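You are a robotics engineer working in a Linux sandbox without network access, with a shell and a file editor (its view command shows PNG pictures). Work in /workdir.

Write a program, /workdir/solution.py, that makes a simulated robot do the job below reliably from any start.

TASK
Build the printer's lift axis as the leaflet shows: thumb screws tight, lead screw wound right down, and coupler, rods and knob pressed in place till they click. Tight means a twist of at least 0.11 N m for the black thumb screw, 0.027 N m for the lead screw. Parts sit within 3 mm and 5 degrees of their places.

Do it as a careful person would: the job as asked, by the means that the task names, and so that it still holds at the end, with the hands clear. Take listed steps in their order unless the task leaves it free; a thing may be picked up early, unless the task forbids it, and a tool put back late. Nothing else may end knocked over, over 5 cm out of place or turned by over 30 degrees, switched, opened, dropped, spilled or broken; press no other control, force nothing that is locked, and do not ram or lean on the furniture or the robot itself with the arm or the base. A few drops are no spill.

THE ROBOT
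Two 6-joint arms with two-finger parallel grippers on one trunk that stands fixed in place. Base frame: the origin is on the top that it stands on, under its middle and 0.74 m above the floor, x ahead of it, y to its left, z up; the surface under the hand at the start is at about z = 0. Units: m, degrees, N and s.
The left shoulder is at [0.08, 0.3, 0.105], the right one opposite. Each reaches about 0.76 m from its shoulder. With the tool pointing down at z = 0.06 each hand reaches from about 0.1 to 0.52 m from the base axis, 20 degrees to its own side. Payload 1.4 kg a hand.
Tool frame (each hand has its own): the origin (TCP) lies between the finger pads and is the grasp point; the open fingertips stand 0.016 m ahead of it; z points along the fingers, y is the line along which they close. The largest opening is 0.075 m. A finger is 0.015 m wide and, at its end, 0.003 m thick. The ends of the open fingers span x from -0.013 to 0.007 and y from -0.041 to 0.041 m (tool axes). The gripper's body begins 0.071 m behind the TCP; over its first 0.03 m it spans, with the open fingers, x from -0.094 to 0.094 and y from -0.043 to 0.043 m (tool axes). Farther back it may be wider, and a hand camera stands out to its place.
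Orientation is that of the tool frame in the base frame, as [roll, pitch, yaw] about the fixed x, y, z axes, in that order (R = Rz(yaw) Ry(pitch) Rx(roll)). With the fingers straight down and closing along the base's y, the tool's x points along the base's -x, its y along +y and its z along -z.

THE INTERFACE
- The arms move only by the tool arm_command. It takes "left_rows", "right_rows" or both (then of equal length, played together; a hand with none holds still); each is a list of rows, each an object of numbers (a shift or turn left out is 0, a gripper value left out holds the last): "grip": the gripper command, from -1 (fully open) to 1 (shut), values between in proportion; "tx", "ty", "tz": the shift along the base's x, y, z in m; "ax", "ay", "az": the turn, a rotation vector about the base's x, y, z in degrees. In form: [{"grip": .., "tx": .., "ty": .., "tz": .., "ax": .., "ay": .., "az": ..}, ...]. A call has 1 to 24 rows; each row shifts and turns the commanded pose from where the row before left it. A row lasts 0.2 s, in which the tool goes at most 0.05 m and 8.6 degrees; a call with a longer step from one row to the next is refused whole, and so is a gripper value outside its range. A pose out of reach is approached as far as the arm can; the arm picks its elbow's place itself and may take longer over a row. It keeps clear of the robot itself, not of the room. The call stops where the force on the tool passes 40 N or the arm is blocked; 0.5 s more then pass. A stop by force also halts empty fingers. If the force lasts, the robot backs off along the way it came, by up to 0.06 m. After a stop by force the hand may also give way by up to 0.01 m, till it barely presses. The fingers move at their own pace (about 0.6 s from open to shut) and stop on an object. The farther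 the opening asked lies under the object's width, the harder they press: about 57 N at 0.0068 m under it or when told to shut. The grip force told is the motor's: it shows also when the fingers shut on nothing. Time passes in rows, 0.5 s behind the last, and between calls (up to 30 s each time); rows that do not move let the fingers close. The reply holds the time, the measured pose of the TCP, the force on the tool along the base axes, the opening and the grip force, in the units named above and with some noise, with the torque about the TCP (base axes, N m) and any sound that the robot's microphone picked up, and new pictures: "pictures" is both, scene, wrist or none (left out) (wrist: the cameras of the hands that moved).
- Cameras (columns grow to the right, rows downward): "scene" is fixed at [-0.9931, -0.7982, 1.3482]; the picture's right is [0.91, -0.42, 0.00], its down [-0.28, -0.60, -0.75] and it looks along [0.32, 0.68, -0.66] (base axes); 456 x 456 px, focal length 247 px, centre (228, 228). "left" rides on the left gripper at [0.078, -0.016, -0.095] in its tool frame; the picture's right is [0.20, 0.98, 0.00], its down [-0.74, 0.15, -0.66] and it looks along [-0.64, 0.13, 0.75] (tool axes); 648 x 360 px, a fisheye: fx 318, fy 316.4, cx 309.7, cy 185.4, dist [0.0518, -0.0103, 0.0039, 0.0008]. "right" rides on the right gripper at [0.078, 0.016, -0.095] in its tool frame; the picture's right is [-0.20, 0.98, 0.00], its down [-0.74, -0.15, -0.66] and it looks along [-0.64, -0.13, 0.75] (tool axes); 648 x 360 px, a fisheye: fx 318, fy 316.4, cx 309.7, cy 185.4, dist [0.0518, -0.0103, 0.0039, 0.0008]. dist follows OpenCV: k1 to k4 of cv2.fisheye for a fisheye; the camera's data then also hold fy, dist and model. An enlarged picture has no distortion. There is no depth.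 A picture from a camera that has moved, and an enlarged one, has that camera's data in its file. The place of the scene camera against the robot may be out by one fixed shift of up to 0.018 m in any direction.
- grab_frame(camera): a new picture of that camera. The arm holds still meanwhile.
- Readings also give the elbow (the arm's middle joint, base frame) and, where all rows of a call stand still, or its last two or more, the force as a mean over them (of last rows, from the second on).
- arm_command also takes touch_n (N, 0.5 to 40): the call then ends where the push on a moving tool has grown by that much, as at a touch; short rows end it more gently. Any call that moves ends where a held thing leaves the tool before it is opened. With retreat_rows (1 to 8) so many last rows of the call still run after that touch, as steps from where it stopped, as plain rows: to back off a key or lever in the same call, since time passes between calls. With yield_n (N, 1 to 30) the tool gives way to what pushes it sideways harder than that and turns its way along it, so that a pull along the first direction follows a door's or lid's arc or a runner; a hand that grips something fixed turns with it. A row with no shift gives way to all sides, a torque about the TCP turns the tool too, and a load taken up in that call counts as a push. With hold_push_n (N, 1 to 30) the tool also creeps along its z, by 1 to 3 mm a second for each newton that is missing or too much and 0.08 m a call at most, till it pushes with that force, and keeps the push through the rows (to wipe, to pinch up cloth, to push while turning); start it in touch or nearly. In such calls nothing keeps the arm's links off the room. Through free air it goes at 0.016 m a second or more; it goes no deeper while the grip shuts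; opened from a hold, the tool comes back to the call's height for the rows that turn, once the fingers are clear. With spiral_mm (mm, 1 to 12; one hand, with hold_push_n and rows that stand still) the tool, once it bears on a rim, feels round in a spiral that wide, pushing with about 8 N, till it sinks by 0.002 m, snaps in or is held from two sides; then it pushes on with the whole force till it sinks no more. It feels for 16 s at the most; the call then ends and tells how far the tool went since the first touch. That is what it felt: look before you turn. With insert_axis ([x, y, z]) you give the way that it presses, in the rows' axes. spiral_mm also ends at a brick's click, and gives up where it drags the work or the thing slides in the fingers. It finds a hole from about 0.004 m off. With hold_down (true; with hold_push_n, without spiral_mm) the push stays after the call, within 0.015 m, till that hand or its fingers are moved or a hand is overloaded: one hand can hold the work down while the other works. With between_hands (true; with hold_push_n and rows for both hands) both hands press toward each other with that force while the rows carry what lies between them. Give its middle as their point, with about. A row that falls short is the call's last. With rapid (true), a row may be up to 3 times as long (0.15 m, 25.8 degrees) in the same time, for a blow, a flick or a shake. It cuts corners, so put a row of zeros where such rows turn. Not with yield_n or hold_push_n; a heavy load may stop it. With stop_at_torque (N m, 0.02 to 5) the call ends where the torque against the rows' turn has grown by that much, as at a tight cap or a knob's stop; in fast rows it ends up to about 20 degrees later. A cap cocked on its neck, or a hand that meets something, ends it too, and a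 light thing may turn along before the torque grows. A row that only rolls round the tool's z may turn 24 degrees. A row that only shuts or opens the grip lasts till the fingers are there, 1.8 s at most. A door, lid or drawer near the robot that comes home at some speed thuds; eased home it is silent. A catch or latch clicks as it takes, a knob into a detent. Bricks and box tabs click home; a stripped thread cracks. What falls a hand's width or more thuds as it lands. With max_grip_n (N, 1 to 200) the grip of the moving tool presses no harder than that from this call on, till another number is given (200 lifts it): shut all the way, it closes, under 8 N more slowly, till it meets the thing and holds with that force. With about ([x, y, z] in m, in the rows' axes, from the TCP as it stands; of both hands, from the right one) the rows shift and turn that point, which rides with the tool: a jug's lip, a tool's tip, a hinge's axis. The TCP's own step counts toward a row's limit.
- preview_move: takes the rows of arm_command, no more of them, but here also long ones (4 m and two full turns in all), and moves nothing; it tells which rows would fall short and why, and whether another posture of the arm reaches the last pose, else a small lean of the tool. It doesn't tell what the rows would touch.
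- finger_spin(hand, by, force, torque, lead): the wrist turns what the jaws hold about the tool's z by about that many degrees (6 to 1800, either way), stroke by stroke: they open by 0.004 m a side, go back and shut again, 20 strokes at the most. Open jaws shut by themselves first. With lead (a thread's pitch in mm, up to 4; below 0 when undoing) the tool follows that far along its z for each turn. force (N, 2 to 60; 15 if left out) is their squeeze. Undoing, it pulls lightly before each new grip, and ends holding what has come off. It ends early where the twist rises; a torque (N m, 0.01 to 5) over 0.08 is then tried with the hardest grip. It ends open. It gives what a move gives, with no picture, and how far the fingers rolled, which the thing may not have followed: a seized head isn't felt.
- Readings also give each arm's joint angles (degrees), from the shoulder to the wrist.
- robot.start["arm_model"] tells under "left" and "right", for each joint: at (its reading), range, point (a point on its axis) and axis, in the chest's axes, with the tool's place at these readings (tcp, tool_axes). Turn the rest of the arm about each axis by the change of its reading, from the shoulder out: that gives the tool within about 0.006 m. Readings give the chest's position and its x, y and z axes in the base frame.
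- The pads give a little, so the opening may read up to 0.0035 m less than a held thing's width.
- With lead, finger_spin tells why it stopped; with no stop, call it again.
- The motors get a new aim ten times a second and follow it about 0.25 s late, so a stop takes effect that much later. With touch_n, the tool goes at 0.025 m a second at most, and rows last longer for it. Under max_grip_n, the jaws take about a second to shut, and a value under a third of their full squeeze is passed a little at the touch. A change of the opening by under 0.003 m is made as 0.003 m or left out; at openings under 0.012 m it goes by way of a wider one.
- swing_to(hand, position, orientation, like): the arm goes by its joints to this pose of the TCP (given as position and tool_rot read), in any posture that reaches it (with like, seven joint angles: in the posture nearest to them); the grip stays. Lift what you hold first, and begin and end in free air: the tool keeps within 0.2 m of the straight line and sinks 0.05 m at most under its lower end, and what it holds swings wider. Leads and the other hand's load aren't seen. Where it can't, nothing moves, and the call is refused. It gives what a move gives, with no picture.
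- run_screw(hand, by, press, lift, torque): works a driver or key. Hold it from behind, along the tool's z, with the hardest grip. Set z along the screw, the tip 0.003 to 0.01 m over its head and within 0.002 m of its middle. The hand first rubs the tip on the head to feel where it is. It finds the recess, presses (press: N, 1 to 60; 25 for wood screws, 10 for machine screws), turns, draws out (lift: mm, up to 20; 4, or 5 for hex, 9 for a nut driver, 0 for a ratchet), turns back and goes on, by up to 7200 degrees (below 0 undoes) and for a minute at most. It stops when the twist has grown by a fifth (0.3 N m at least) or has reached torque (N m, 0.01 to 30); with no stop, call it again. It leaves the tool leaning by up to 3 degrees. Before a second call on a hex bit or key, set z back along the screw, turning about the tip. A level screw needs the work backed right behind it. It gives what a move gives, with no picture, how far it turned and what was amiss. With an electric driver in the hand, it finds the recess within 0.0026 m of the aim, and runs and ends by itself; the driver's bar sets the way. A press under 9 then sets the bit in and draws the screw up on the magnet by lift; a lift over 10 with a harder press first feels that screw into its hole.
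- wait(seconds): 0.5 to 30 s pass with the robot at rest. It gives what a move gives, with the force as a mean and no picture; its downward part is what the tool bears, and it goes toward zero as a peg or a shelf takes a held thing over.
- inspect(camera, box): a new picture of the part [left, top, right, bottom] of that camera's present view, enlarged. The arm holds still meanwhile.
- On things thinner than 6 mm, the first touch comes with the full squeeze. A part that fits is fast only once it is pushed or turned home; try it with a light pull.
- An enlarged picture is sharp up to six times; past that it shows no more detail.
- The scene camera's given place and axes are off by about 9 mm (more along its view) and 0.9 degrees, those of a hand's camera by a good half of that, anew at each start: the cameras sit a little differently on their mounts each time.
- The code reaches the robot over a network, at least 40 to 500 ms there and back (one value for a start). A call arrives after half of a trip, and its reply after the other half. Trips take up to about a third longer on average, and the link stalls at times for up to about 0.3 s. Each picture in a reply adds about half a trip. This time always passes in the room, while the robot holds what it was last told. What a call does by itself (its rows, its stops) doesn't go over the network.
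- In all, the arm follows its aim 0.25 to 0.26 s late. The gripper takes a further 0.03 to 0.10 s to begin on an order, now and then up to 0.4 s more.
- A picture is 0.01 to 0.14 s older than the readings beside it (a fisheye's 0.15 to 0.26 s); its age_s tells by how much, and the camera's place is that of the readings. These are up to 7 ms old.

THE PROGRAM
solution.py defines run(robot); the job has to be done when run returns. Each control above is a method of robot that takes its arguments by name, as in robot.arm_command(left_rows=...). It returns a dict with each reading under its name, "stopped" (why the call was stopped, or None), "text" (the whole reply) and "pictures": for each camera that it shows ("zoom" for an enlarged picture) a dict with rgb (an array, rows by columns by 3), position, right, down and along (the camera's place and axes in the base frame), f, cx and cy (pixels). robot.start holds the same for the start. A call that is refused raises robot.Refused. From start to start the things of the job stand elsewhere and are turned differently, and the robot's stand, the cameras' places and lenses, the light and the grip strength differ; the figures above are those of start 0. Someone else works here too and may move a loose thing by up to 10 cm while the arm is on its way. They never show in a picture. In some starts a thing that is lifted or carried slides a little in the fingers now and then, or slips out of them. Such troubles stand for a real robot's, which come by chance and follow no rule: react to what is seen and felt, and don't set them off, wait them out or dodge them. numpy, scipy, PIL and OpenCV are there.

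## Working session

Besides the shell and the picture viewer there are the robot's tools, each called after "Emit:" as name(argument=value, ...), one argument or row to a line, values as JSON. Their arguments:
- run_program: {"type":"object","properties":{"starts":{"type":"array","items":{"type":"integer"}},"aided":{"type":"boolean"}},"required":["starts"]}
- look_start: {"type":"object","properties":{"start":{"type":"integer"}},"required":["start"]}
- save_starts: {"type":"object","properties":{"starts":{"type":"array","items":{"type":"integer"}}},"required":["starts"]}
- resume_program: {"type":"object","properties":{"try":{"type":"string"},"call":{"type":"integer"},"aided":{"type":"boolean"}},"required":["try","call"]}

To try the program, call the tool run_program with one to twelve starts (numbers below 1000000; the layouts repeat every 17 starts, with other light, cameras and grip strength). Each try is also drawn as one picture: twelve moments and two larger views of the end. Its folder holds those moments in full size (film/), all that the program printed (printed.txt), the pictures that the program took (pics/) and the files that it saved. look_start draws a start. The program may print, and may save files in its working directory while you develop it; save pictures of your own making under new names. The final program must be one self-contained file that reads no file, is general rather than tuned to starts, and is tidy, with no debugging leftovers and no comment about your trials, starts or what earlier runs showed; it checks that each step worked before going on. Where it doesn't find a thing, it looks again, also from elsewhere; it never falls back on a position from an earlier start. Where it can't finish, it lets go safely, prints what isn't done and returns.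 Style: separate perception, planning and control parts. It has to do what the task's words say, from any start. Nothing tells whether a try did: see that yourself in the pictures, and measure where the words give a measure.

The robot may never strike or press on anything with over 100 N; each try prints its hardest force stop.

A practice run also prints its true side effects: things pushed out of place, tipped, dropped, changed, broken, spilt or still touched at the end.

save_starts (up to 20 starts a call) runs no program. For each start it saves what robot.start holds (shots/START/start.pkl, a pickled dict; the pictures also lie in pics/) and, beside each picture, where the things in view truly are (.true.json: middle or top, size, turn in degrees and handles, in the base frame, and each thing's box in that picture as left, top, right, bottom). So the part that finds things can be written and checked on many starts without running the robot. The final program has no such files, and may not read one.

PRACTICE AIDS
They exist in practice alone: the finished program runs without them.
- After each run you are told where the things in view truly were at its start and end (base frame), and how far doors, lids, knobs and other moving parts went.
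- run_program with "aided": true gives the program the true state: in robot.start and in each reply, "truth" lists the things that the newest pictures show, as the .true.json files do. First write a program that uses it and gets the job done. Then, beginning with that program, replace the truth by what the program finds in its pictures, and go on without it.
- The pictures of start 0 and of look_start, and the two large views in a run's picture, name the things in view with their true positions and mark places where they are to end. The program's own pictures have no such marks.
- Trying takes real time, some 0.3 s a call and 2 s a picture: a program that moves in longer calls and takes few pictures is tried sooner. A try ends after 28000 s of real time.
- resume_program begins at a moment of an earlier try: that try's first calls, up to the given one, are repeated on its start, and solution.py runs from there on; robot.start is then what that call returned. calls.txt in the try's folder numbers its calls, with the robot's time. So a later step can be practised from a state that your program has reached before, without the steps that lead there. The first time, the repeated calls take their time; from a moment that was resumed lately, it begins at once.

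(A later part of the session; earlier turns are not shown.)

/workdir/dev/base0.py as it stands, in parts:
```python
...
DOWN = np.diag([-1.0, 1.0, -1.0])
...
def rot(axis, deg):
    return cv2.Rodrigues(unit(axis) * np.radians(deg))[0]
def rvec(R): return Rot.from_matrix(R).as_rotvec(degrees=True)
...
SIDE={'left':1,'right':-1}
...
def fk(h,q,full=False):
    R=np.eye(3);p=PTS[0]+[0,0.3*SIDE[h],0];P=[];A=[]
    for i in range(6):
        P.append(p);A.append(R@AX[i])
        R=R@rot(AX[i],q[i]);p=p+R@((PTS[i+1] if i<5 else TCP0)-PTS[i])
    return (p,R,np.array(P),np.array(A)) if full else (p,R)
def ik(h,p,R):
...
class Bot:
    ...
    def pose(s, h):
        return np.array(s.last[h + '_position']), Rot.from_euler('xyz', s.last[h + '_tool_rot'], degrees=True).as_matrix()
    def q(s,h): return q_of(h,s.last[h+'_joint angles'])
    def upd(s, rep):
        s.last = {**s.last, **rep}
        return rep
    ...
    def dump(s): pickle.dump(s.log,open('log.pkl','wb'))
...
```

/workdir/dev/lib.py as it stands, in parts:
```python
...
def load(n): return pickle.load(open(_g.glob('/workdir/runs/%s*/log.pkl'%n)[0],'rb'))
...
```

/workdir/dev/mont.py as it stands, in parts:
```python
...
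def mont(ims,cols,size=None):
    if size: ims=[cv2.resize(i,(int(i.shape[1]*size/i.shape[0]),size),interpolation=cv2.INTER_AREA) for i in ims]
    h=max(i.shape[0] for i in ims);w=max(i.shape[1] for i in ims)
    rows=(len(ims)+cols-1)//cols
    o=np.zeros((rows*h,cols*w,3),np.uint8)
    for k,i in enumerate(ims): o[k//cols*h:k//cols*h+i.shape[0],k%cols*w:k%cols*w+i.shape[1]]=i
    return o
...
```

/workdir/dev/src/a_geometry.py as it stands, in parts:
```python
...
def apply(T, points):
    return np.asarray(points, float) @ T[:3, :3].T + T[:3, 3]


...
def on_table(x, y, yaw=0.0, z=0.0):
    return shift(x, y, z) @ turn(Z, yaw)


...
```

```bash
cd /workdir/dev; cat errfit.py fingfit.py footfit.py dimfit.py mont.py ml.py; cat ../solution.py; ls ../shots/0 ../shots/0/pics; cat ../shots/0/pics/*scene.true.json | head -c 2500
```

```text
from lib import *
import base0 as B
from scipy.optimize import least_squares
R=pickle.load(open('footposes.pkl','rb'))
def fkT(h,q):
    p,Rm=B.fk(h,q);return frame(Rm,p)
def grav(h,q):
    p,Rm,P,A=B.fk(h,q,True)
    coms=[(1,(P[1]+P[2])/2,1.3),(2,(P[2]+P[3])/2,1.0),(3,(P[3]+P[4])/2,0.47),(4,P[5],0.37),(5,p+Rm@[-0.04,0,-0.09],0.7)]
    return np.array([sum(m*A[j]@np.cross(c-P[j],[0,0,-9.81]) for k,c,m in coms if k>=j) for j in range(6)])
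def prep(st,h):
    D=[r for r in R[st] if r['h']==h and r['sup']>0.7]
    for r in D:
        r['tool']=tool_pose(r['state'],h);r['q']=B.ik(h,r['tool'][:3,3],r['tool'][:3,:3]);r['g']=grav(h,r['q']);r['mount']=inverse(r['tool'])@r['cam']
        r['s']=np.clip((r['qcmd']-r['q']),-1,1)
    return D
if __name__=='__main__':
  for st in R:
    for h in ('left','right'):
        D=prep(st,h);M=D[0]['mount'];W=D[0]['W']
        E=np.array([to_twist(inverse(r['tool'])@W@inverse(r['T'])@inverse(M)) for r in D])*[1e3,1e3,1e3,57.3,57.3,57.3]
        print(st,h,len(D),'raw tool err mean',E.mean(0).round(1),'sd',E.std(0).round(1))
        for mode in ('off','grav','hyst'):
            def res(x,raw=False):
                Wf=W@on_table(x[12]*MM,x[13]*MM,x[14]);o=[]
                for r in D:
                    q=r['q']+x[:6]
                    if mode!='off': q=q+x[15:21]*r['g']
                    if mode=='hyst': q=q+x[21:27]*r['s']
                    C=fkT(h,q)@M@from_twist(x[6:12]*[MM,MM,MM,.01745,.01745,.01745])
                    e=to_twist(inverse(Wf)@C@r['T']);o.append(e*[1e3,1e3,1e3,57.3,57.3,57.3])
                o=np.array(o)
                if raw: return o
                return np.r_[(o/[.5,.5,.5,.2,.2,.15]).ravel(),x[:6]/3,x[6:9]/4,x[9:12]/0.5,x[12:15]/0.3,x[15:]/2]
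            s=least_squares(res,np.zeros(27),loss='soft_l1');x=s.x
            print('  ',mode,'rms',res(x,True).std(0).round(2),'off',x[:6].round(1),'cam',x[6:12].round(1),*( ['k',x[15:21].round(2)] if mode!='off' else []),*( ['hy',x[21:27].round(2)] if mode=='hyst' else []))
from lib import *
from scipy.optimize import least_squares
def segs(p,w,s):
    P=lambda x,y,z: np.array([x,s*(y+w/2/MM),z])*MM
    xf=p['xf'];sl=lambda z:(16-z)*p['sl']
    return [(P(xf,p['yt'],14.5),P(xf,p['yk'],p['zk']),1),(P(xf,p['yk'],p['zk']),P(xf,p['y2'],p['z2']),1),(P(xf,p['y2'],p['z2']),P(xf,p['y3'],-61),1),
            (P(xf-1,0,16),P(p['xb'],0,16),-1),(P(p['xb'],0,16),P(p['xb2'],sl(-15),-15),-1),(P(p['xb2'],sl(-15),-15),P(p['xb3'],sl(-40),-40),-1)]
def outline(p,w,T):
    pts=[];tan=[];bef=[]
    for s in (1,-1):
        for a,b,o in segs(p,w,s):
            P,t=along_line(a,b,norm(b-a)/[18,26,6,8,22,12][len(pts)%6])
            ac=np.cross(apply(T,P),t@T[:3,:3].T)@T[:3,:3]
            pts.append(P);tan.append(t);bef.append(ac[:,1]*s*o>0)
    b=np.concatenate(bef)
    return Outline(np.vstack(pts),np.vstack(tan),np.where(b,'dark',''),np.where(b,'','dark'),np.ones(len(b)))
p=dict(xf=6.0,yt=3.09,yk=7.55,zk=-10,y2=23.5,z2=-48,y3=23.5,xb=-5.8,xb2=-35.2,xb3=-56.3,sl=0.054)
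obs=[]
for st in range(17):
    d=pickle.load(open(f'../shots/{st}/start.pkl','rb'))
    for h in('left','right'):
        pic=d['pictures'][h];v=View(pic,tint0(pic['rgb']));T0=inverse(cam_pose(pic))@tool_pose(d,h)
        obs.append([v,T0,T0,d[h+'_gripper_width']])
L=load('007')
for i in (17,18,21,22):
    l=L[i];T0=inverse(cam_pose(l['pic']))@tool_pose(l['state'],'right');obs.append([View(l['pic'],tint0(L[16]['pic']['rgb'])),T0,T0,l['state']['right_gripper_width']])
keys=['yt','yk','zk','y2','z2','y3','xb','xb2','xb3','sl']
cov=spread(4,0.6)
for it in range(6):
    H=np.zeros((len(keys),)*2);g=np.zeros(len(keys));E=[];sup=[]
    for o in obs:
        v,_,T0,w=o
        f=fit_edges(v,lambda T:outline(p,w,T),T0,cov);T=o[1]=f.pose;sup.append(f.support);E.append(to_twist(inverse(T0)@T))
        if f.support<0.5: continue
        ol=outline(p,w,T);px,n,J,u=edge_motion(v,ol,T)
        pl,sc,_=edge_scores(v,ol,px,n,8);pull=sc*np.exp(-0.5*(pl/2)**2);b=pull.argmax(1);r=pl[np.arange(len(b)),b];s=pull.max(1);W=u*s/(s+.15)/(1+r*r)
        K=[]
        for k in keys:
            q=dict(p);e=1e-3*(0.01 if k=='sl' else 1);q[k]+=e;K.append((J[:,:3]*(outline(q,w,T).points-ol.points)).sum(1)/1e-3)
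        K=np.array(K).T;A=J.T@(J*W[:,None])+np.linalg.inv(cov);Bm=J.T@(K*W[:,None]);Ai=np.linalg.inv(A)
        H+=K.T@(K*W[:,None])-Bm.T@Ai@Bm;g+=K.T@(W*r)-Bm.T@Ai@(J.T@(W*r)-np.linalg.inv(cov)@E[-1])
    d=np.linalg.solve(H+np.eye(len(keys))*0.5,g)
    for k,x in zip(keys,d): p[k]+=x*(0.01 if k=='sl' else 1)
    E=np.array(E)*[1e3,1e3,1e3,57.3,57.3,57.3]
    print(np.mean(sup).round(2),{k:round(float(p[k]),3) for k in keys},'mean',E[:34].mean(0).round(2),'sd',E[:34].std(0).round(2))
print(np.round(sup,2));print(E[-4:].round(2))
show([draw(o[0].rgb.copy(),o[0],outline(p,o[3],o[1]),o[1]) for o in (obs[34],obs[35],obs[4],obs[11])],2)
from dimfit import *
def foot(p):
    return [Solid(octagon(150,86,p['pc']),0,p['pz'],'dark',bevel=p['b']),
      Solid(octagon(p['bl'],p['bw'],p['bc']),p['pz'],p['bz'],'teal',holes=[octagon(p['kl'],p['kl'],p['kc']),disc(p['hd'],p['hx']),disc(p['hd'],-p['hx'])],bevel=p['b'])]+\
      [Solid(disc(p['pd'],0,s*p['py']),p['pz'],p['pt'],'teal',holes=[disc(p['ph'],0,s*p['py'])],bevel=p['b']) for s in(1,-1)]
p=dict(pc=5,pz=5,b=0.7,bl=116,bw=54,bc=9,bz=25,kl=44,kc=4,hd=11.5,hx=42,pd=13,py=31,pt=45,ph=6)
S=foot(p);out={}
for st in (6,15,3,13):
    L=load('008_start%d'%st);obs=[]
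    F=[t for t in L[0]['truth'] if t['name']=='axis foot'][0];W=on_table(*F['centre'][:2],F['yaw'])
    for l in L:
        if l['name']=='full0': tint=tint0(l['pic']['rgb']);continue
        v=View(l['pic'],tint);T=inverse(cam_pose(l['pic']))@W
        m=(likeness('teal',v.tones(cv2.blur(v.smooth,(5,5))))>0.5).astype(np.uint8)
        n,lab,stt,cen=cv2.connectedComponentsWithStats(m)
        c0=v.project(apply(T,[0,0,0.02]));k=1+np.argmax(stt[1:,4]/(100+np.linalg.norm(cen[1:]-c0,axis=1)))
        a,b=v.rays(c0),v.rays(cen[k]);T=frame(Rotation.from_rotvec(np.cross(a,b)).as_matrix())@T
        best=None
        for tr in range(4):
            G=T@from_twist(np.random.default_rng(tr).normal(size=6)*[.004,.004,.004,.03,.03,.03]*(tr>0))
            f=fit_edges(v,lambda T:visible_outline(S,T,0.004),G,spread([6,6,6],[2.5,2.5,2.5]))
            if best is None or f.support>best.support: best=f
            if best.support>0.6: break
        obs.append([v,best.pose,((),()),l,best.support,W])
    print(st,np.round([o[4] for o in obs],2))
    out[st]=obs
obs=[o for st in out for o in out[st] if o[4]>0.5][::4]
dimfit(foot,p,[k for k in p if k!='b'],obs,0.003,iters=5,tol=1.5)
S=foot(p);R={}
for st in out:
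    R[st]=[]
    for o in out[st]:
        f=fit_edges(o[0],lambda T:visible_outline(S,T,0.003),o[1],spread(2,1.5));o[1]=f.pose
        R[st].append(dict(T=f.pose,info=f.information,sup=f.support,state=o[3]['state'],h=o[3]['h'],cam=cam_pose(o[3]['pic']),W=o[5],qcmd=o[3]['qcmd']))
    print(st,np.round([r['sup'] for r in R[st]],2))
pickle.dump(R,open('/workdir/dev/footposes.pkl','wb'))
ims=[draw(o[0].rgb.copy(),o[0],visible_outline(S,o[1],0.003),o[1]) for o in (out[6][3],out[15][40],out[3][20])]
show(ims,3)
from lib import *
def dimfit(build,p,keys,obs,spacing,iters=3,cov=spread(1.0,0.7),verbose=True,tol=2.5):
    """obs: list of [view,T,(others,screens)]; refine params by projecting out poses"""
    for it in range(iters):
        S=build(p);H=np.zeros((len(keys),)*2);g=np.zeros(len(keys));sup=[]
        for o in obs:
            v=o[0];ex=o[2] if len(o)>2 else ((),())
            f=fit_edges(v,lambda T:visible_outline(S,T,spacing,*ex),o[1],cov,search=False);o[1]=T=f.pose;sup.append(f.support)
            if f.support<0.3: continue
            ol=visible_outline(S,T,spacing,*ex);px,n,J,u=edge_motion(v,ol,T);ol,px,n,J=ol.select(u),px[u],n[u],J[u]
            scale=v.focal[0]/norm(T[:3,3])*MM
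            pl,sc,_=edge_scores(v,ol,px,n,max(6,2*tol*scale))
            w=tol*scale*(0.6**it)
            pull=sc*np.exp(-0.5*(pl/max(w,1))**2);b=pull.argmax(1);r=pl[np.arange(len(b)),b];s=pull.max(1);W=ol.weight*s/(s+0.15)/(1+(r/(0.3*scale+0.3*w))**2)/scale**2
            eye=inverse(T)[:3,3];K=[]
            from scipy.spatial import cKDTree
            for k in keys:
                q=dict(p);q[k]+=0.05;S2=build(q)
                E=[s.edges(eye,spacing/3) for s in S2 if s.has_edges];P2=np.vstack([e[0] for e in E]);T2=np.vstack([e[1] for e in E])
                _,ii=cKDTree(np.c_[P2,T2*0.01]).query(np.c_[ol.points,ol.tangents*0.01])
                E=[s.edges(eye,spacing/3) for s in S if s.has_edges];P1=np.vstack([e[0] for e in E]);T1=np.vstack([e[1] for e in E])
                _,jj=cKDTree(np.c_[P1,T1*0.01]).query(np.c_[ol.points,ol.tangents*0.01])
                d=P2[ii]-P1[jj];d-=ol.tangents*(d*ol.tangents).sum(1)[:,None];d[np.linalg.norm(d,axis=1)>0.12*MM]=0
                K.append((J[:,:3]*d).sum(1)/0.05)
            K=np.array(K).T
            A=J.T@(J*W[:,None])+np.linalg.inv(cov)*1e-2;B=J.T@(K*W[:,None]);Ai=np.linalg.inv(A)
            H+=K.T@(K*W[:,None])-B.T@Ai@B;g+=K.T@(W*r)-B.T@Ai@(J.T@(W*r))
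        d=np.linalg.solve(H+np.eye(len(keys))*0.5,g)
        for k,x in zip(keys,d): p[k]+=float(np.clip(x,-2,2))
        if verbose: print(it,'sup %.2f'%np.mean(sup),{k:round(p[k],2) for k in keys})
    return sup
import sys,cv2,numpy as np
def mont(ims,cols,size=None):
    if size: ims=[cv2.resize(i,(int(i.shape[1]*size/i.shape[0]),size),interpolation=cv2.INTER_AREA) for i in ims]
    h=max(i.shape[0] for i in ims);w=max(i.shape[1] for i in ims)
    rows=(len(ims)+cols-1)//cols
    o=np.zeros((rows*h,cols*w,3),np.uint8)
    for k,i in enumerate(ims): o[k//cols*h:k//cols*h+i.shape[0],k%cols*w:k%cols*w+i.shape[1]]=i
    return o
if __name__=='__main__':
    cols=int(sys.argv[1]);size=int(sys.argv[2]);fs=sys.argv[3:]
    flip=fs[0]=='-f'
    if flip: fs=fs[1:]
    ims=[]
    for f in fs:
        i=cv2.imread(f)
        if flip: i=i[::-1,::-1].copy()
        if size: i=cv2.resize(i,(int(i.shape[1]*size/i.shape[0]),size),interpolation=cv2.INTER_AREA)
        cv2.putText(i,f.split('/')[-1][:-4],(3,14),0,0.5,(0,255,255),1)
        ims.append(i)
    cv2.imwrite('/tmp/a.png',mont(ims,cols))
import sys,pickle,cv2,numpy as np
sys.path.insert(0,'/workdir/dev')
from mont import mont
import glob
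d=glob.glob('/workdir/runs/'+sys.argv[1]+'*')[0]
L=pickle.load(open(d+'/log.pkl','rb'))
if len(sys.argv)==2: print([(i,l['name']) for i,l in enumerate(L)]); sys.exit()
cols,size=int(sys.argv[2]),int(sys.argv[3]);ims=[]
for k in sys.argv[4:]:
    l=L[int(k)];i=l['pic']['rgb'][::-1,::-1,::-1].copy()
    if size: i=cv2.resize(i,(int(i.shape[1]*size/i.shape[0]),size),interpolation=cv2.INTER_AREA)
    cv2.putText(i,k+' '+l['name'],(3,14),0,0.5,(0,255,255),1);ims.append(i)
cv2.imwrite('/tmp/a.png',mont(ims,cols))
import sys; sys.path.insert(0,'/workdir/dev')
from base0 import *
def run(robot):
    b = Bot(robot); t0=time.time(); rng=np.random.default_rng(1)
    F=[t for t in robot.start['truth'] if t['name']=='axis foot'][0]; T=np.array(F['centre'])
    for h in SIDE:
        p,R=b.pose(h)
        b.move(h,[p[0],p[1],0.14],rot(Y,-3)@DOWN)
        b.move(h,[p[0]-0.01,p[1],0.22],rot(Y,-20)@DOWN)
        b.move(h,[0.28,p[1],0.22],rot(Y,-15)@DOWN)
    for h in SIDE:
        b.snap(h,'full0'); cam=getattr(b,'cam_'+h); p,R=b.pose(h)
        rel={k:R.T@cam[k] for k in('right','down','along')}; rel['position']=R.T@(cam['position']-p)
        n=0
        while n<26:
            az=np.degrees(np.arctan2(T[1]-0.3*SIDE[h],T[0]-0.06))+rng.uniform(-100,100)
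            p,R=look_pose(h,T,rng.uniform(0.2,0.3),az,rng.uniform(35,80),rng.uniform(8,20))
            R2=rot(rng.normal(size=3),rng.uniform(0,12))@R; p=p+R@CAMP[h]-R2@CAMP[h]; R=R2
            if margin(h,p,R)<4 or p[2]<0.115 or p[0]>0.29 or (p+R@CAMP[h])[0]>0.34 or (p+R@CAMP[h])[0]<0.08 or (p+R@CAMP[h])[2]<0.12: continue
            for rep in range(2 if n%4==0 else 1):
                if rep:
                    q=ik(h,p,R); dq=np.sign(q-qprev)*3
                    b.move(h,*fk(h,q+dq),joint=True)
                else: qprev=b.q(h)
                b.move(h,p,R,joint=True); b.rows(h,[{}])
                pp,RR=b.pose(h)
                c=dict(cam); c.update({k:RR@rel[k] for k in rel}); c['position']=c['position']+pp; setattr(b,'cam_'+h,c)
                try: b.snap(h,'foot',T,0.105); b.log[-1]['qcmd']=ik(h,p,R)
                except robot.Refused as e: print(e)
            n+=1
        b.move(h,[0.25,0.33*SIDE[h],0.22],rot(Y,-15)@DOWN,joint=True)
    b.dump(); print('wall',time.time()-t0,len(b.log))
../shots/0:
pics
start.pkl

../shots/0/pics:
000_left.json
000_left.png
000_left.true.json
000_right.json
000_right.png
000_right.true.json
000_scene.json
000_scene.png
000_scene.true.json
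{"time_s": 0.0, "things": [{"name": "axis foot", "centre": [0.156, 0.019, 0.023], "size": [0.15, 0.086, 0.045], "yaw": -165.0, "tilt": 0, "foot_top_z": [0.0, 0.045], "box": [316, 247, 335, 263]}, {"name": "lift motor", "centre": [0.309, 0.166, 0.03], "size": [0.042, 0.042, 0.06], "yaw": 72.0, "tilt": 0, "foot_top_z": [0.0, 0.06], "box": [324, 231, 332, 239]}, {"name": "stop sleeve", "centre": [0.326, 0.059, 0.03], "size": [0.02, 0.02, 0.06], "yaw": -61.0, "tilt": 0, "foot_top_z": [0.0, 0.06]}, {"name": "stop sleeve", "centre": [0.282, -0.007, 0.03], "size": [0.02, 0.02, 0.06], "yaw": -164.0, "tilt": 0, "foot_top_z": [0.0, 0.06]}, {"name": "brass bushing", "centre": [0.234, -0.089, 0.012], "size": [0.021, 0.021, 0.024], "yaw": -109.0, "tilt": 0, "foot_top_z": [0.0, 0.024]}, {"name": "lift carriage", "centre": [0.134, -0.15, 0.01], "size": [0.116, 0.034, 0.02], "yaw": -134.0, "tilt": 0, "foot_top_z": [0.0, 0.02], "box": [336, 265, 342, 280]}, {"name": "top block", "centre": [0.26, -0.348, 0.009], "size": [0.116, 0.034, 0.018], "yaw": 107.0, "tilt": 0, "foot_top_z": [0.0, 0.018], "box": [367, 281, 387, 295]}, {"name": "black thumb screw", "centre": [0.379, -0.193, 0.009], "size": [0.017, 0.017, 0.032], "yaw": -34.0, "tilt": 90, "foot_top_z": [0.0, 0.017]}, {"name": "guide rod", "centre": [0.312, -0.086, 0.09], "size": [0.01, 0.01, 0.17], "yaw": 90.0, "tilt": 0, "foot_top_z": [0.005, 0.175]}, {"name": "black thumb screw", "centre": [0.36, -0.27, 0.009], "size": [0.017, 0.017, 0.032], "yaw": -49.0, "tilt": 90, "foot_top_z": [0.0, 0.017]}, {"name": "guide rod", "centre": [0.312, -0.128, 0.09], "size": [0.01, 0.01, 0.17], "yaw": 90.0, "tilt": 0, "foot_top_z": [0.005, 0.175], "box": [357, 245, 366, 261]}, {"name": "shaft coupler", "centre": [0.281, 0.059, 0.01], "size": [0.019,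 0.019, 0.025], "yaw": 1.0, "tilt": 90, "foot_top_z": [0.0, 0.019]}, {"name": "lead screw", "centre": [0.312, -0.17, 0.073], "size": [0.008, 0.008, 0.135], "yaw": 90.0, "tilt": 0, "foot_top_z": [0.005, 0.14]}, {"name": "jog knob", "centre": [0.261, 0.246, 0.009], "size": [0.026, 0.026, 0.017], "yaw": 16.0, "tilt": 0, "foot_top_z": [0.0, 0.017]}, {"name": "leaflet", "centre": [0.489, 0.155, 0.133], "size": [0.42, 0.193, 0.265], "yaw": -96.0, "tilt": 0, "foot_top_z": [0.0, 0.265], "box": [320, 194, 384, 252]}, {"name": "filament drive wheel", "centre": [0.28, 0.422, 0.009], "size": [0.02, 0.02, 0.017], "yaw": 90.0, "tilt": 0, "foot_top_z": [0.0, 0.017]}]}
```

View /workdir/start0/pics/000_scene.png

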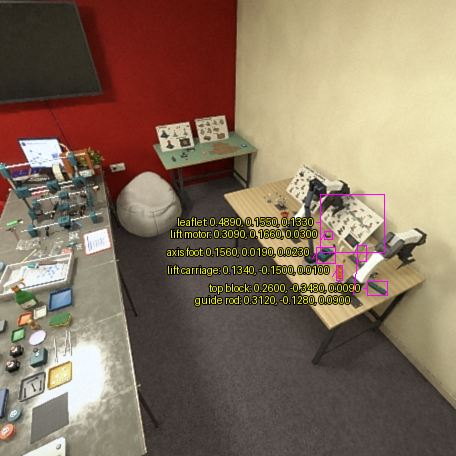

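```bash
cd /workdir/dev; python3 ml.py 005; python3 ml.py 005 4 400 1 2 4 5 8 10 15 18 22 24 27 29
```

```text
[(0, 'full'), (1, 'knob'), (2, 'motor'), (3, 'full'), (4, 'coupler'), (5, 'sleeve'), (6, 'motor'), (7, 'full'), (8, 'foot'), (9, 'foot'), (10, 'bush'), (11, 'full'), (12, 'foot'), (13, 'bush'), (14, 'full'), (15, 'strap'), (16, 'full'), (17, 'grip'), (18, 'rods'), (19, 'rods'), (20, 'rods'), (21, 'full'), (22, 'screw'), (23, 'screw'), (24, 'lead'), (25, 'lead'), (26, 'full'), (27, 'top'), (28, 'full'), (29, 'carriage'), (30, 'carriage'), (31, 'bush')]
```

View /tmp/a.png

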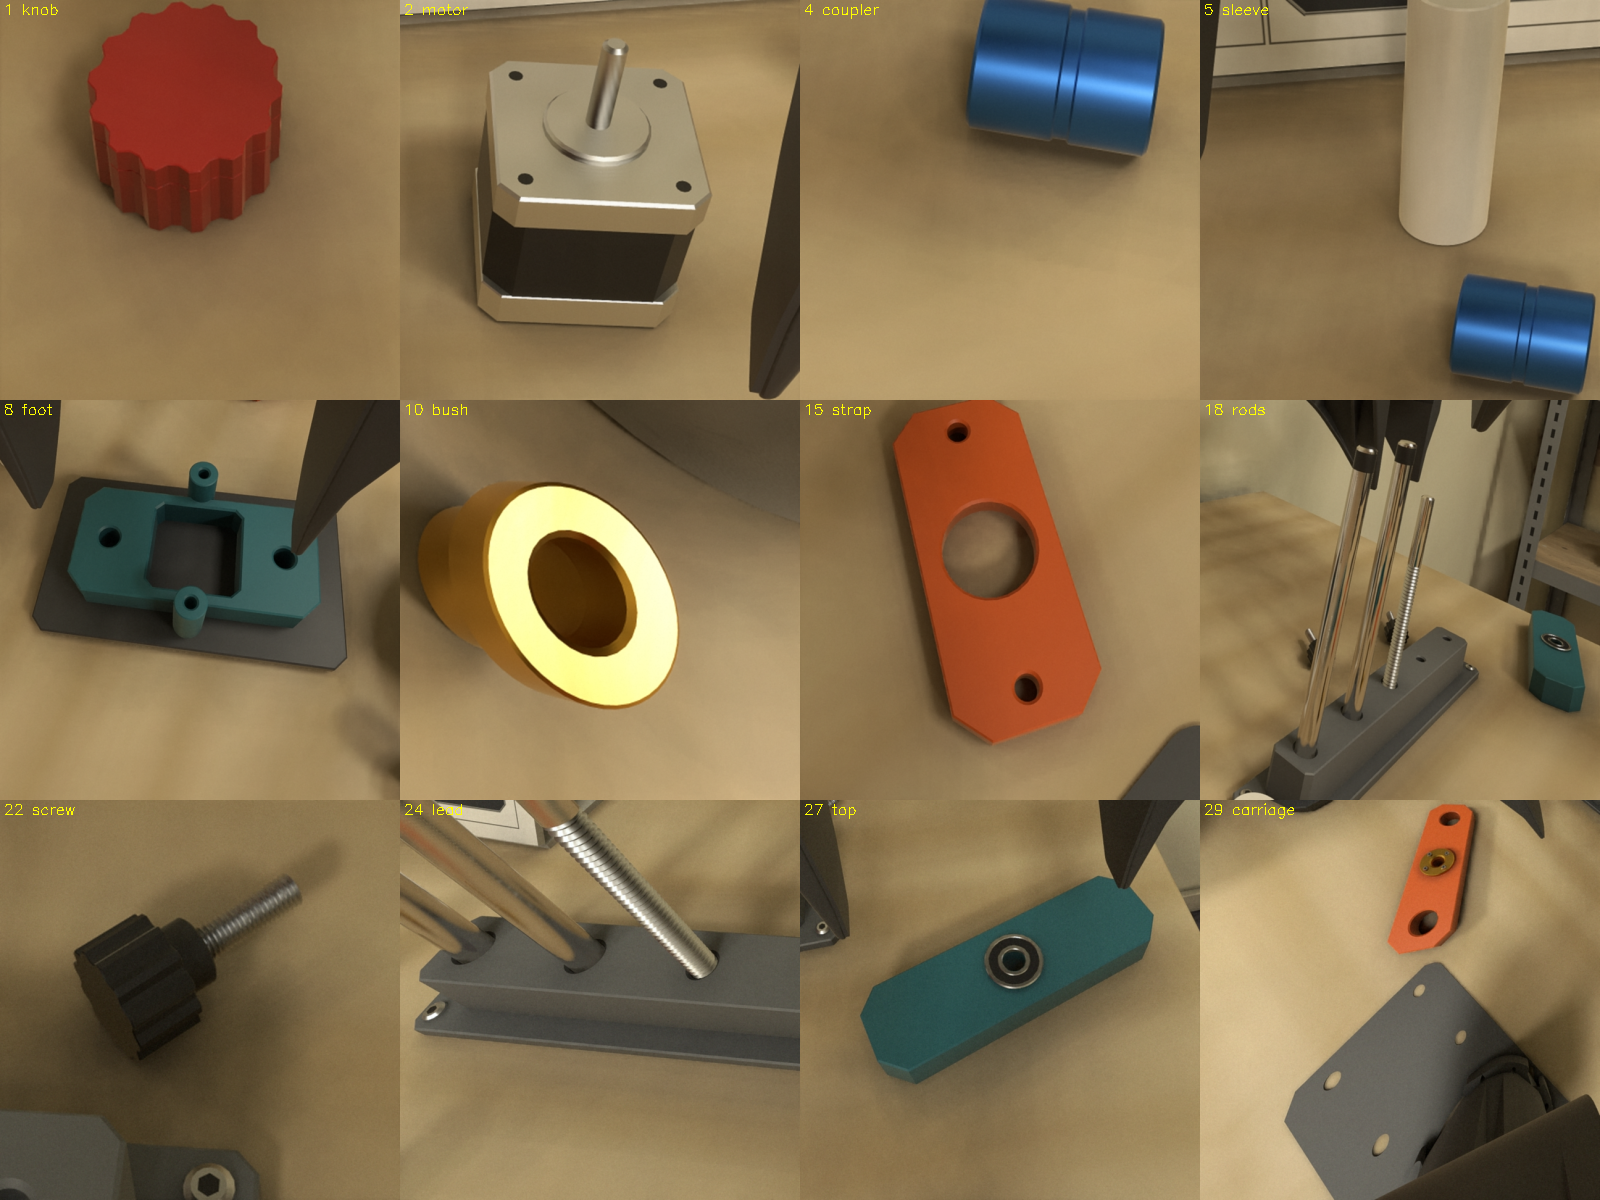

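```bash
cd /workdir/dev; cat > lay.py <<'E'
from lib import *
COL={'axis foot':(128,128,0),'lift motor':(60,60,60),'stop sleeve':(200,200,200),'brass bushing':(0,200,230),'lift carriage':(0,100,255),'top block':(160,140,0),'black thumb screw':(0,0,0),'guide rod':(255,0,255),'lead screw':(180,0,180),'shaft coupler':(255,80,0),'jog knob':(0,0,220),'motor strap':(80,150,255),'leaflet':(150,150,150)}
def things(st):
    o=[]
    for f in sorted(_g.glob(f'/workdir/shots/{st}/pics/*.true.json')) if 0 else sorted(__import__('glob').glob(f'/workdir/shots/{st}/pics/*.true.json')):
        for t in json.load(open(f))['things']:
            if not any(t['name']==u['name'] and t['centre']==u['centre'] for u in o): o.append(t)
    return o
if __name__=='__main__':
  ims=[];names=set()
  for st in range(17):
    im=np.full((260,440,3),245,np.uint8);k=380
    P=lambda x,y:(int(220-y*k),int(245-x*k))
    for y in(0.3,-0.3):
        cv2.circle(im,P(0.06,y),18,(0,160,0),1);cv2.circle(im,P(0.06,y),int(0.3*k),(180,230,180),1)
    for t in things(st):
        names.add((t['name'],tuple(t['size'])))
        T=on_table(*t['centre'][:2],t['yaw']);a,b=t['size'][0]/2,t['size'][1]/2
        pts=np.array([P(*p[:2]) for p in apply(T,[[a,b,0],[-a,b,0],[-a,-b,0],[a,-b,0]])])
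        if t['name'] in COL and t['name']!='leaflet': cv2.fillPoly(im,[pts],COL[t['name']])
        else: cv2.polylines(im,[pts],True,COL.get(t['name'],(0,0,255)),1)
    cv2.putText(im,str(st),(3,14),0,0.5,(0,0,0),1);im[-1]=0;im[:,-1]=0
    ims.append(im)
  cv2.imwrite('/tmp/a.png',mont(ims,4));print(sorted(names))
E
python3 lay.py
```

```text
[('axis foot', (0.15, 0.086, 0.045)), ('black thumb screw', (0.017, 0.017, 0.032)), ('brass bushing', (0.021, 0.021, 0.024)), ('filament drive wheel', (0.02, 0.02, 0.017)), ('gearbox cover', (0.075, 0.07, 0.014)), ('guide rod', (0.01, 0.01, 0.17)), ('jog knob', (0.026, 0.026, 0.017)), ('lead screw', (0.008, 0.008, 0.135)), ('leaflet', (0.42, 0.193, 0.265)), ('lift carriage', (0.116, 0.034, 0.02)), ('lift motor', (0.042, 0.042, 0.06)), ('motor strap', (0.034, 0.078, 0.008)), ('output bearing', (0.022, 0.022, 0.007)), ('output carrier', (0.039, 0.039, 0.036)), ('ring gear', (0.075, 0.07, 0.029)), ('shaft coupler', (0.019, 0.019, 0.025)), ('stop sleeve', (0.02, 0.02, 0.06)), ('top block', (0.116, 0.034, 0.018))]
```

View /tmp/a.png

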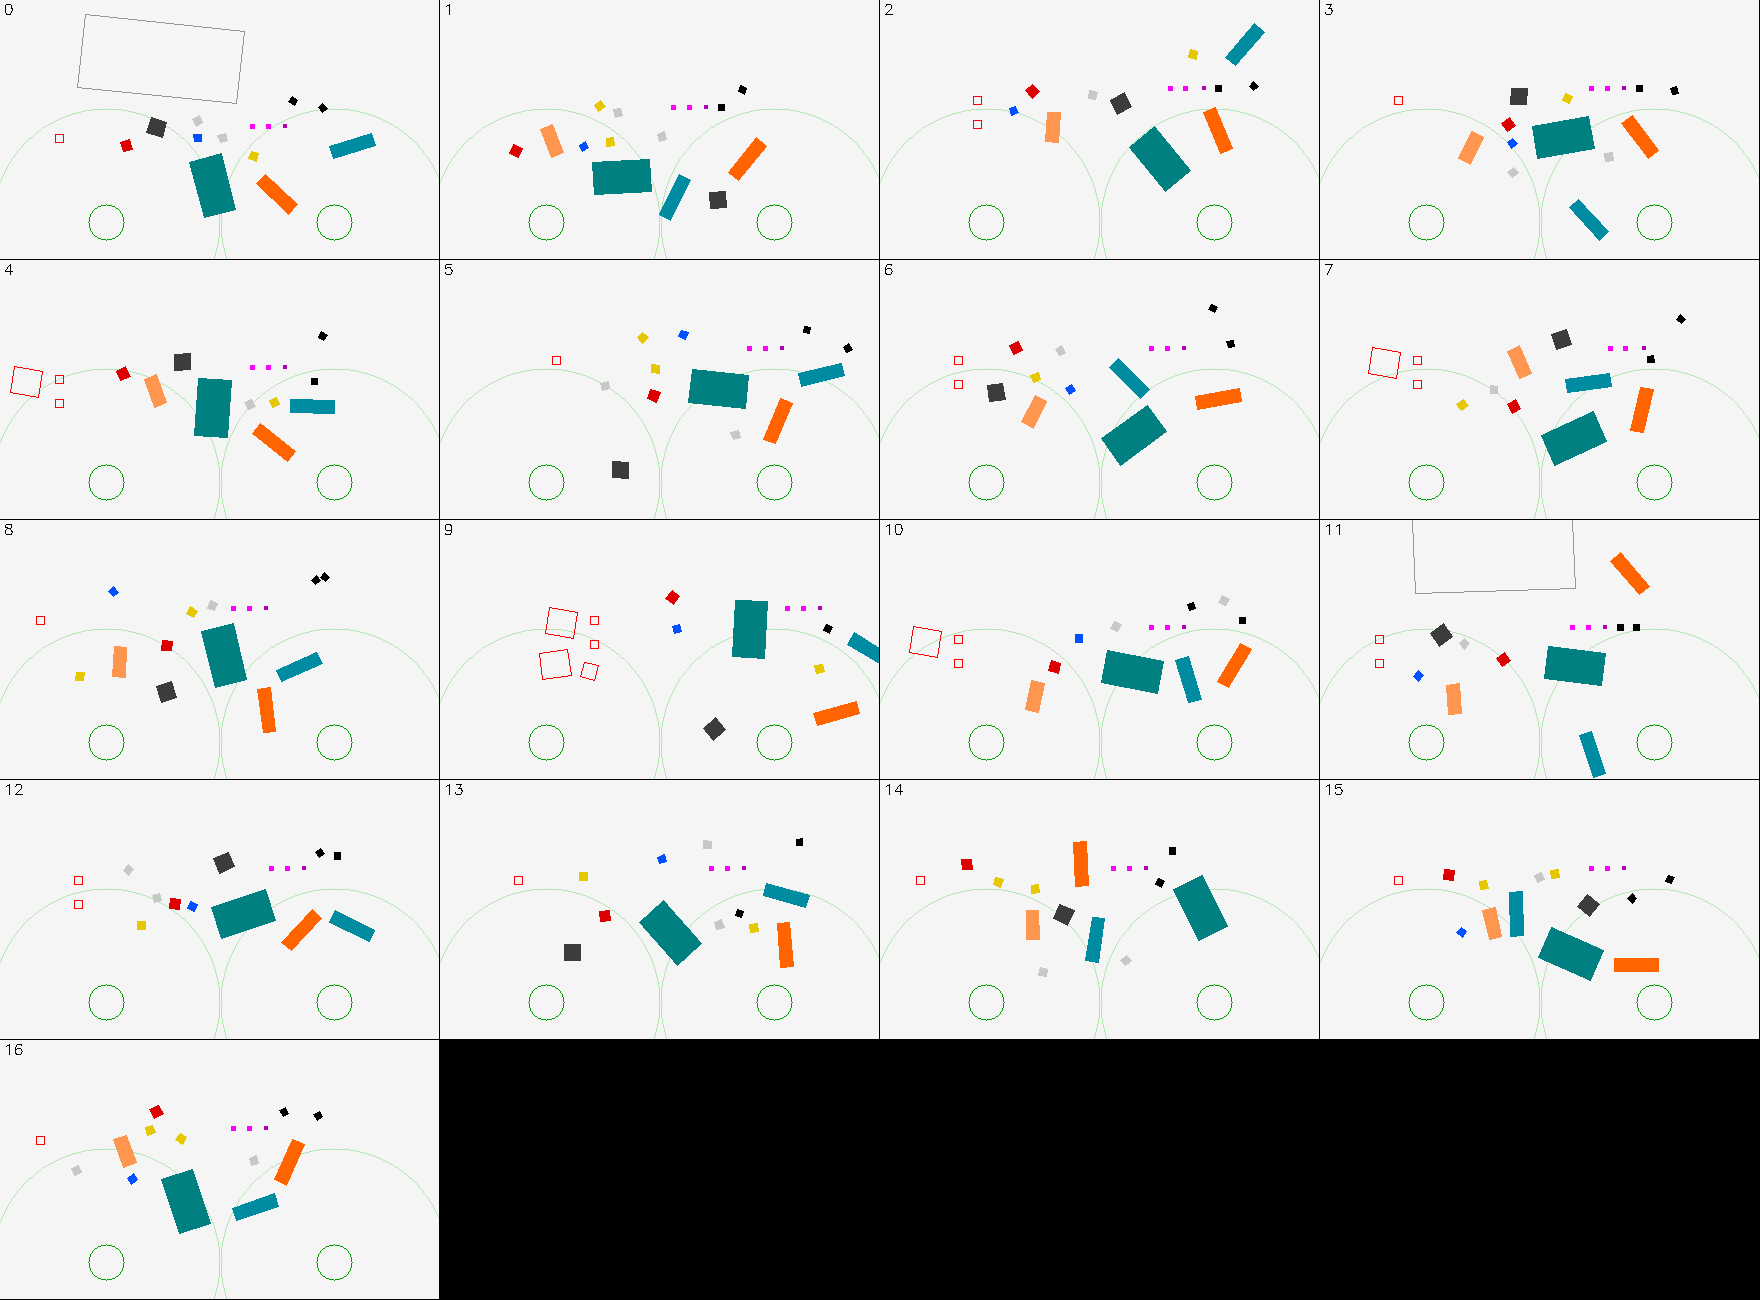

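```bash
cd /workdir; cat > solution.py <<'E'
import sys; sys.path.insert(0,'/workdir/dev')
from base0 import *
def run(robot):
    b = Bot(robot); rng=np.random.default_rng(1); LOG=[]
    cmd={h:b.pose(h) for h in SIDE}
    def send(Q,n,tail=0,tag=''):
        kw={}
        for h in SIDE:
            qa=ik(h,*cmd[h]); W=[cmd[h]]+[fk(h,qa+(Q[h]-qa)*t) for t in np.linspace(0,1,n+1)[1:]]
            D=[np.r_[y[0]-x[0],rvec(y[1]@x[1].T)] for x,y in zip(W,W[1:])]
            kw[h+'_rows']=[dict(zip(('tx','ty','tz','ax','ay','az'),map(float,x))) for x in D]+[{}]*tail; cmd[h]=W[-1]
        rep=b.upd(robot.arm_command(**kw))
        if rep['stopped']: print('STOP',rep['stopped'])
        note(Q,tag); return rep
    def note(Q,tag):
        LOG.append(dict(tag=tag,t=b.last['clock'],**{h:dict(qc=Q[h].copy(),q=ik(h,*b.pose(h)),qr=b.q(h),W=np.r_[b.last[h+'_wrist_force'],b.last[h+'_moment']]) for h in SIDE}))
    Q={h:ik(h,cmd[h][0]+[-0.02,0,0.06],rot(Y,-15)@DOWN) for h in SIDE}; send(Q,6,0,'up')
    Q0={h:ik(h,[0.26,0.3*SIDE[h],0.17],rot(Y,-20)@DOWN) for h in SIDE}; rep=send(Q0,6,0,'home'); print(rep['text'])
    for k in range(24):
        d=rng.uniform(-1,1,6)*[15,6,6,6,12,25]
        Q={h:np.minimum(Q0[h]+d,HI-2) for h in SIDE}; send(Q,12,0,'big')
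        rep=b.upd(robot.wait(seconds=1.0)); note(Q,'wait')
        s=rng.choice([-1,1],6)
        if k%3==0:
            for j in range(14):
                Q={h:np.minimum(Q[h]+s*0.2,HI-0.5) for h in SIDE}; send(Q,1,0,'step')
        elif k%3==1:
            Q={h:np.minimum(Q[h]+s*2.2,HI-0.5) for h in SIDE}; send(Q,2,0,'jump')
            for j in range(4):
                Q={h:np.minimum(Q[h]+s*0.05,HI-0.5) for h in SIDE}; send(Q,1,0,'tiny')
            send(Q,1,2,'still')
    print(rep['text']); print({k:v for k,v in rep.items() if k not in('text','pictures')})
    pickle.dump(LOG,open('log.pkl','wb'))
E
```

```text
(no output)
```

Emit:
run_program(
  starts=[0,8],
  aided=true,
)

```text
start 0: the program ran to its end; ended at 242 s after 210 calls; force stops 0; side effects: none; picture: runs/009_start0/film.png
truly, at the start (base frame, m): axis foot middle [0.156, 0.019, 0.023], turned -165.0 degrees; lift motor middle [0.309, 0.166, 0.03], turned 72.0 degrees; stop sleeve middle [0.326, 0.059, 0.03], turned -61.0 degrees; stop sleeve middle [0.282, -0.007, 0.03], turned -164.0 degrees; brass bushing middle [0.234, -0.089, 0.012], turned -109.0 degrees; lift carriage middle [0.134, -0.15, 0.01], turned -134.0 degrees; top block middle [0.26, -0.348, 0.009], turned 107.0 degrees; black thumb screw middle [0.379, -0.193, 0.009], turned -34.0 degrees; guide rod middle [0.312, -0.086, 0.09], turned 90.0 degrees; black thumb screw middle [0.36, -0.27, 0.009], turned -49.0 degrees; guide rod middle [0.312, -0.128, 0.09], turned 90.0 degrees; shaft coupler middle [0.281, 0.059, 0.01], turned 1.0 degrees; lead screw middle [0.312, -0.17, 0.073], turned 90.0 degrees; jog knob middle [0.261, 0.246, 0.009], turned 16.0 degrees; leaflet middle [0.489, 0.155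, 0.133], turned -96.0 degrees; filament drive wheel middle [0.28, 0.422, 0.009], turned 90.0 degrees
truly, at the end (base frame, m): axis foot middle [0.156, 0.019, 0.023], turned -165.0 degrees; lift motor middle [0.309, 0.166, 0.03], turned 72.0 degrees; stop sleeve middle [0.326, 0.059, 0.03], turned -61.0 degrees; stop sleeve middle [0.282, -0.007, 0.03], turned -164.0 degrees; lift carriage middle [0.134, -0.15, 0.01], turned -134.0 degrees; top block middle [0.26, -0.348, 0.009], turned 107.0 degrees; black thumb screw middle [0.379, -0.193, 0.009], turned -34.0 degrees; guide rod middle [0.312, -0.086, 0.09], turned 90.0 degrees; black thumb screw middle [0.36, -0.27, 0.009], turned -49.0 degrees; guide rod middle [0.312, -0.128, 0.09], turned 90.0 degrees; shaft coupler middle [0.281, 0.059, 0.01], turned 1.0 degrees; lead screw middle [0.312, -0.17, 0.073], turned 90.0 degrees; jog knob middle [0.261, 0.246, 0.009], turned 16.0 degrees; leaflet middle [0.489, 0.155, 0.133], turned -96.0 degrees; filament drive wheel middle [0.28, 0.422, 0.009], turned 90.0 degrees; output bearing middle [0.217, 0.422, 0.004], turned 90.0 degrees
_force': 0.1, 'right_joint angles': [-7.0, -20.4, 0.0, 110.5, 66.0, 100.8, 2.3], 'right_elbow': [-0.012, -0.291, 0.352], 'chest position': [0.0001, -0.0, 0.105], 'chest axes': [[1.0, 0.0, 0.0], [0.0, 1.0, 0.0], [0.0, 0.0, 1.0]], 'truth': [{'name': 'axis foot', 'centre': [0.156, 0.019, 0.023], 'size': [0.15, 0.086, 0.045], 'yaw': -165.0, 'tilt': 0, 'foot_top_z': [0.0, 0.045]}, {'name': 'lift motor', 'centre': [0.309, 0.166, 0.03], 'size': [0.042, 0.042, 0.06], 'yaw': 72.0, 'tilt': 0, 'foot_top_z': [0.0, 0.06]}, {'name': 'stop sleeve', 'centre': [0.326, 0.059, 0.03], 'size': [0.02, 0.02, 0.06], 'yaw': -61.0, 'tilt': 0, 'foot_top_z': [0.0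, 0.06]}, {'name': 'stop sleeve', 'centre': [0.282, -0.007, 0.03], 'size': [0.02, 0.02, 0.06], 'yaw': -164.0, 'tilt': 0, 'foot_top_z': [0.0, 0.06]}, {'name': 'brass bushing', 'centre': [0.234, -0.089, 0.012], 'size': [0.021, 0.021, 0.024], 'yaw': -109.0, 'tilt': 0, 'foot_top_z': [0.0, 0.024]}, {'name': 'lift carriage', 'centre': [0.134, -0.15, 0.01], 'size': [0.116, 0.034, 0.02], 'yaw': -134.0, 'tilt': 0, 'foot_top_z': [0.0, 0.02]}, {'name': 'top block', 'centre': [0.26, -0.348, 0.009], 'size': [0.116, 0.034, 0.018], 'yaw': 107.0, 'tilt': 0, 'foot_top_z': [0.0, 0.018]}, {'name': 'black thumb screw', 'centre': [0.379, -0.193, 0.009], 'size': [0.017, 0.017, 0.032], 'yaw': -34.0, 'tilt': 90, 'foot_top_z': [0.0, 0.017]}, {'name': 'guide rod', 'centre': [0.312, -0.086, 0.09], 'size': [0.01, 0.01, 0.17], 'yaw': 90.0, 'tilt': 0, 'foot_top_z': [0.005, 0.175]}, {'name': 'black thumb screw', 'centre': [0.36, -0.27, 0.009], 'size': [0.017, 0.017, 0.032], 'yaw': -49.0, 'tilt': 90, 'foot_top_z': [0.0, 0.017]}, {'name': 'guide rod', 'centre': [0.312, -0.128, 0.09], 'size': [0.01, 0.01, 0.17], 'yaw': 90.0, 'tilt': 0, 'foot_top_z': [0.005, 0.175]}, {'name': 'shaft coupler', 'centre': [0.281, 0.059, 0.01], 'size': [0.019, 0.019, 0.025], 'yaw': 1.0, 'tilt': 90, 'foot_top_z': [0.0, 0.019]}, {'name': 'lead screw', 'centre': [0.312, -0.17, 0.073], 'size': [0.008, 0.008, 0.135], 'yaw': 90.0, 'tilt': 0, 'foot_top_z': [0.005, 0.14]}, {'name': 'jog knob', 'centre': [0.261, 0.246, 0.009], 'size': [0.026, 0.026, 0.017], 'yaw': 16.0, 'tilt': 0, 'foot_top_z': [0.0, 0.017]}, {'name': 'leaflet', 'centre': [0.489, 0.155, 0.133], 'size': [0.42, 0.193, 0.265], 'yaw': -96.0, 'tilt': 0, 'foot_top_z': [0.0, 0.265]}, {'name': 'filament drive wheel', 'centre': [0.28, 0.422, 0.009], 'size': [0.02, 0.02, 0.017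], 'yaw': 90.0, 'tilt': 0, 'foot_top_z': [0.0, 0.017]}]}

start 8: the program ran to its end; ended at 243 s after 210 calls; force stops 0; side effects: none; picture: runs/009_start8/film.png
truly, at the start (base frame, m): axis foot middle [0.288, -0.011, 0.023], turned -166.0 degrees; lift motor middle [0.192, 0.141, 0.03], turned 108.0 degrees; motor strap middle [0.271, 0.264, 0.004], turned -93.0 degrees; stop sleeve middle [0.419, 0.02, 0.03], turned 160.0 degrees; brass bushing middle [0.402, 0.074, 0.012], turned -123.0 degrees; brass bushing middle [0.233, 0.368, 0.012], turned -93.0 degrees; lift carriage middle [0.144, -0.123, 0.01], turned 7.0 degrees; top block middle [0.258, -0.209, 0.009], turned -66.0 degrees; black thumb screw middle [0.486, -0.252, 0.009], turned -49.0 degrees; guide rod middle [0.412, -0.036, 0.09], turned 90.0 degrees; black thumb screw middle [0.494, -0.276, 0.009], turned -42.0 degrees; guide rod middle [0.412, -0.078, 0.09], turned 90.0 degrees; shaft coupler middle [0.456, 0.28, 0.01], turned -139.0 degrees; lead screw middle [0.412, -0.12, 0.073], turned 90.0 degrees; jog knob middle [0.314, 0.139, 0.009], turned 86.0 degrees; filament drive wheel middle [0.38, 0.472, 0.009], turned 90.0 degrees
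truly, at the end (base frame, m): axis foot middle [0.288, -0.011, 0.023], turned -166.0 degrees; lift motor middle [0.192, 0.141, 0.03], turned 108.0 degrees; motor strap middle [0.271, 0.264, 0.004], turned -93.0 degrees; stop sleeve middle [0.419, 0.02, 0.03], turned 160.0 degrees; brass bushing middle [0.402, 0.074, 0.012], turned -123.0 degrees; brass bushing middle [0.233, 0.368, 0.012], turned -93.0 degrees; lift carriage middle [0.144, -0.123, 0.01], turned 7.0 degrees; top block middle [0.258, -0.209, 0.009], turned -66.0 degrees; black thumb screw middle [0.569, -0.174, 0.008], turned -50.0 degrees; black thumb screw middle [0.571, -0.192, 0.009], turned -42.0 degrees; guide rod middle [0.412, -0.078, 0.09], turned 90.0 degrees; shaft coupler middle [0.456, 0.28, 0.01], turned -139.0 degrees; lead screw middle [0.412, -0.12, 0.073], turned 90.0 degrees; jog knob middle [0.314, 0.139, 0.009], turned 86.0 degrees; output bearing middle [0.317, 0.472, 0.004], turned 90.0 degrees; output carrier middle [0.247, 0.485, 0.018], turned -105.0 degrees
ht_joint angles': [-6.6, -20.7, 0.0, 110.6, 65.9, 100.8, 2.6], 'right_elbow': [-0.0131, -0.2919, 0.3521], 'chest position': [-0.0001, 0.0, 0.105], 'chest axes': [[1.0, 0.0, 0.0], [0.0, 1.0, 0.0], [0.0, 0.0, 1.0]], 'truth': [{'name': 'axis foot', 'centre': [0.288, -0.011, 0.023], 'size': [0.15, 0.086, 0.045], 'yaw': -166.0, 'tilt': 0, 'foot_top_z': [0.0, 0.045]}, {'name': 'lift motor', 'centre': [0.192, 0.141, 0.03], 'size': [0.042, 0.042, 0.06], 'yaw': 108.0, 'tilt': 0, 'foot_top_z': [0.0, 0.06]}, {'name': 'motor strap', 'centre': [0.271, 0.264, 0.004], 'size': [0.034, 0.078, 0.008], 'yaw': -93.0, 'tilt': 0, 'foot_top_z': [0.0, 0.008]}, {'name': 'stop sleeve', 'centre': [0.419, 0.02, 0.03], 'size': [0.02, 0.02, 0.06], 'yaw':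 160.0, 'tilt': 0, 'foot_top_z': [0.0, 0.06]}, {'name': 'brass bushing', 'centre': [0.402, 0.074, 0.012], 'size': [0.021, 0.021, 0.024], 'yaw': -123.0, 'tilt': 0, 'foot_top_z': [0.0, 0.024]}, {'name': 'brass bushing', 'centre': [0.233, 0.368, 0.012], 'size': [0.021, 0.021, 0.024], 'yaw': -93.0, 'tilt': 0, 'foot_top_z': [0.0, 0.024]}, {'name': 'lift carriage', 'centre': [0.144, -0.123, 0.01], 'size': [0.116, 0.034, 0.02], 'yaw': 7.0, 'tilt': 0, 'foot_top_z': [0.0, 0.02]}, {'name': 'top block', 'centre': [0.258, -0.209, 0.009], 'size': [0.116, 0.034, 0.018], 'yaw': -66.0, 'tilt': 0, 'foot_top_z': [0.0, 0.018]}, {'name': 'black thumb screw', 'centre': [0.569, -0.174, 0.008], 'size': [0.017, 0.017, 0.032], 'yaw': -50.0, 'tilt': 90, 'foot_top_z': [-0.003, 0.02]}, {'name': 'guide rod', 'centre': [0.412, -0.036, 0.09], 'size': [0.01, 0.01, 0.17], 'yaw': 90.0, 'tilt': 0, 'foot_top_z': [0.005, 0.175]}, {'name': 'black thumb screw', 'centre': [0.571, -0.192, 0.009], 'size': [0.017, 0.017, 0.032], 'yaw': -42.0, 'tilt': 90, 'foot_top_z': [-0.002, 0.019]}, {'name': 'guide rod', 'centre': [0.412, -0.078, 0.09], 'size': [0.01, 0.01, 0.17], 'yaw': 90.0, 'tilt': 0, 'foot_top_z': [0.005, 0.175]}, {'name': 'shaft coupler', 'centre': [0.456, 0.28, 0.01], 'size': [0.019, 0.019, 0.025], 'yaw': -139.0, 'tilt': 90, 'foot_top_z': [0.0, 0.019]}, {'name': 'lead screw', 'centre': [0.412, -0.12, 0.073], 'size': [0.008, 0.008, 0.135], 'yaw': 90.0, 'tilt': 0, 'foot_top_z': [0.005, 0.14]}, {'name': 'jog knob', 'centre': [0.314, 0.139, 0.009], 'size': [0.026, 0.026, 0.017], 'yaw': 86.0, 'tilt': 0, 'foot_top_z': [0.0, 0.017]}, {'name': 'output bearing', 'centre': [0.317, 0.472, 0.004], 'size': [0.022, 0.022, 0.007], 'yaw': 90.0, 'tilt': 0, 'foot_top_z': [0.0, 0.007]}]}
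```

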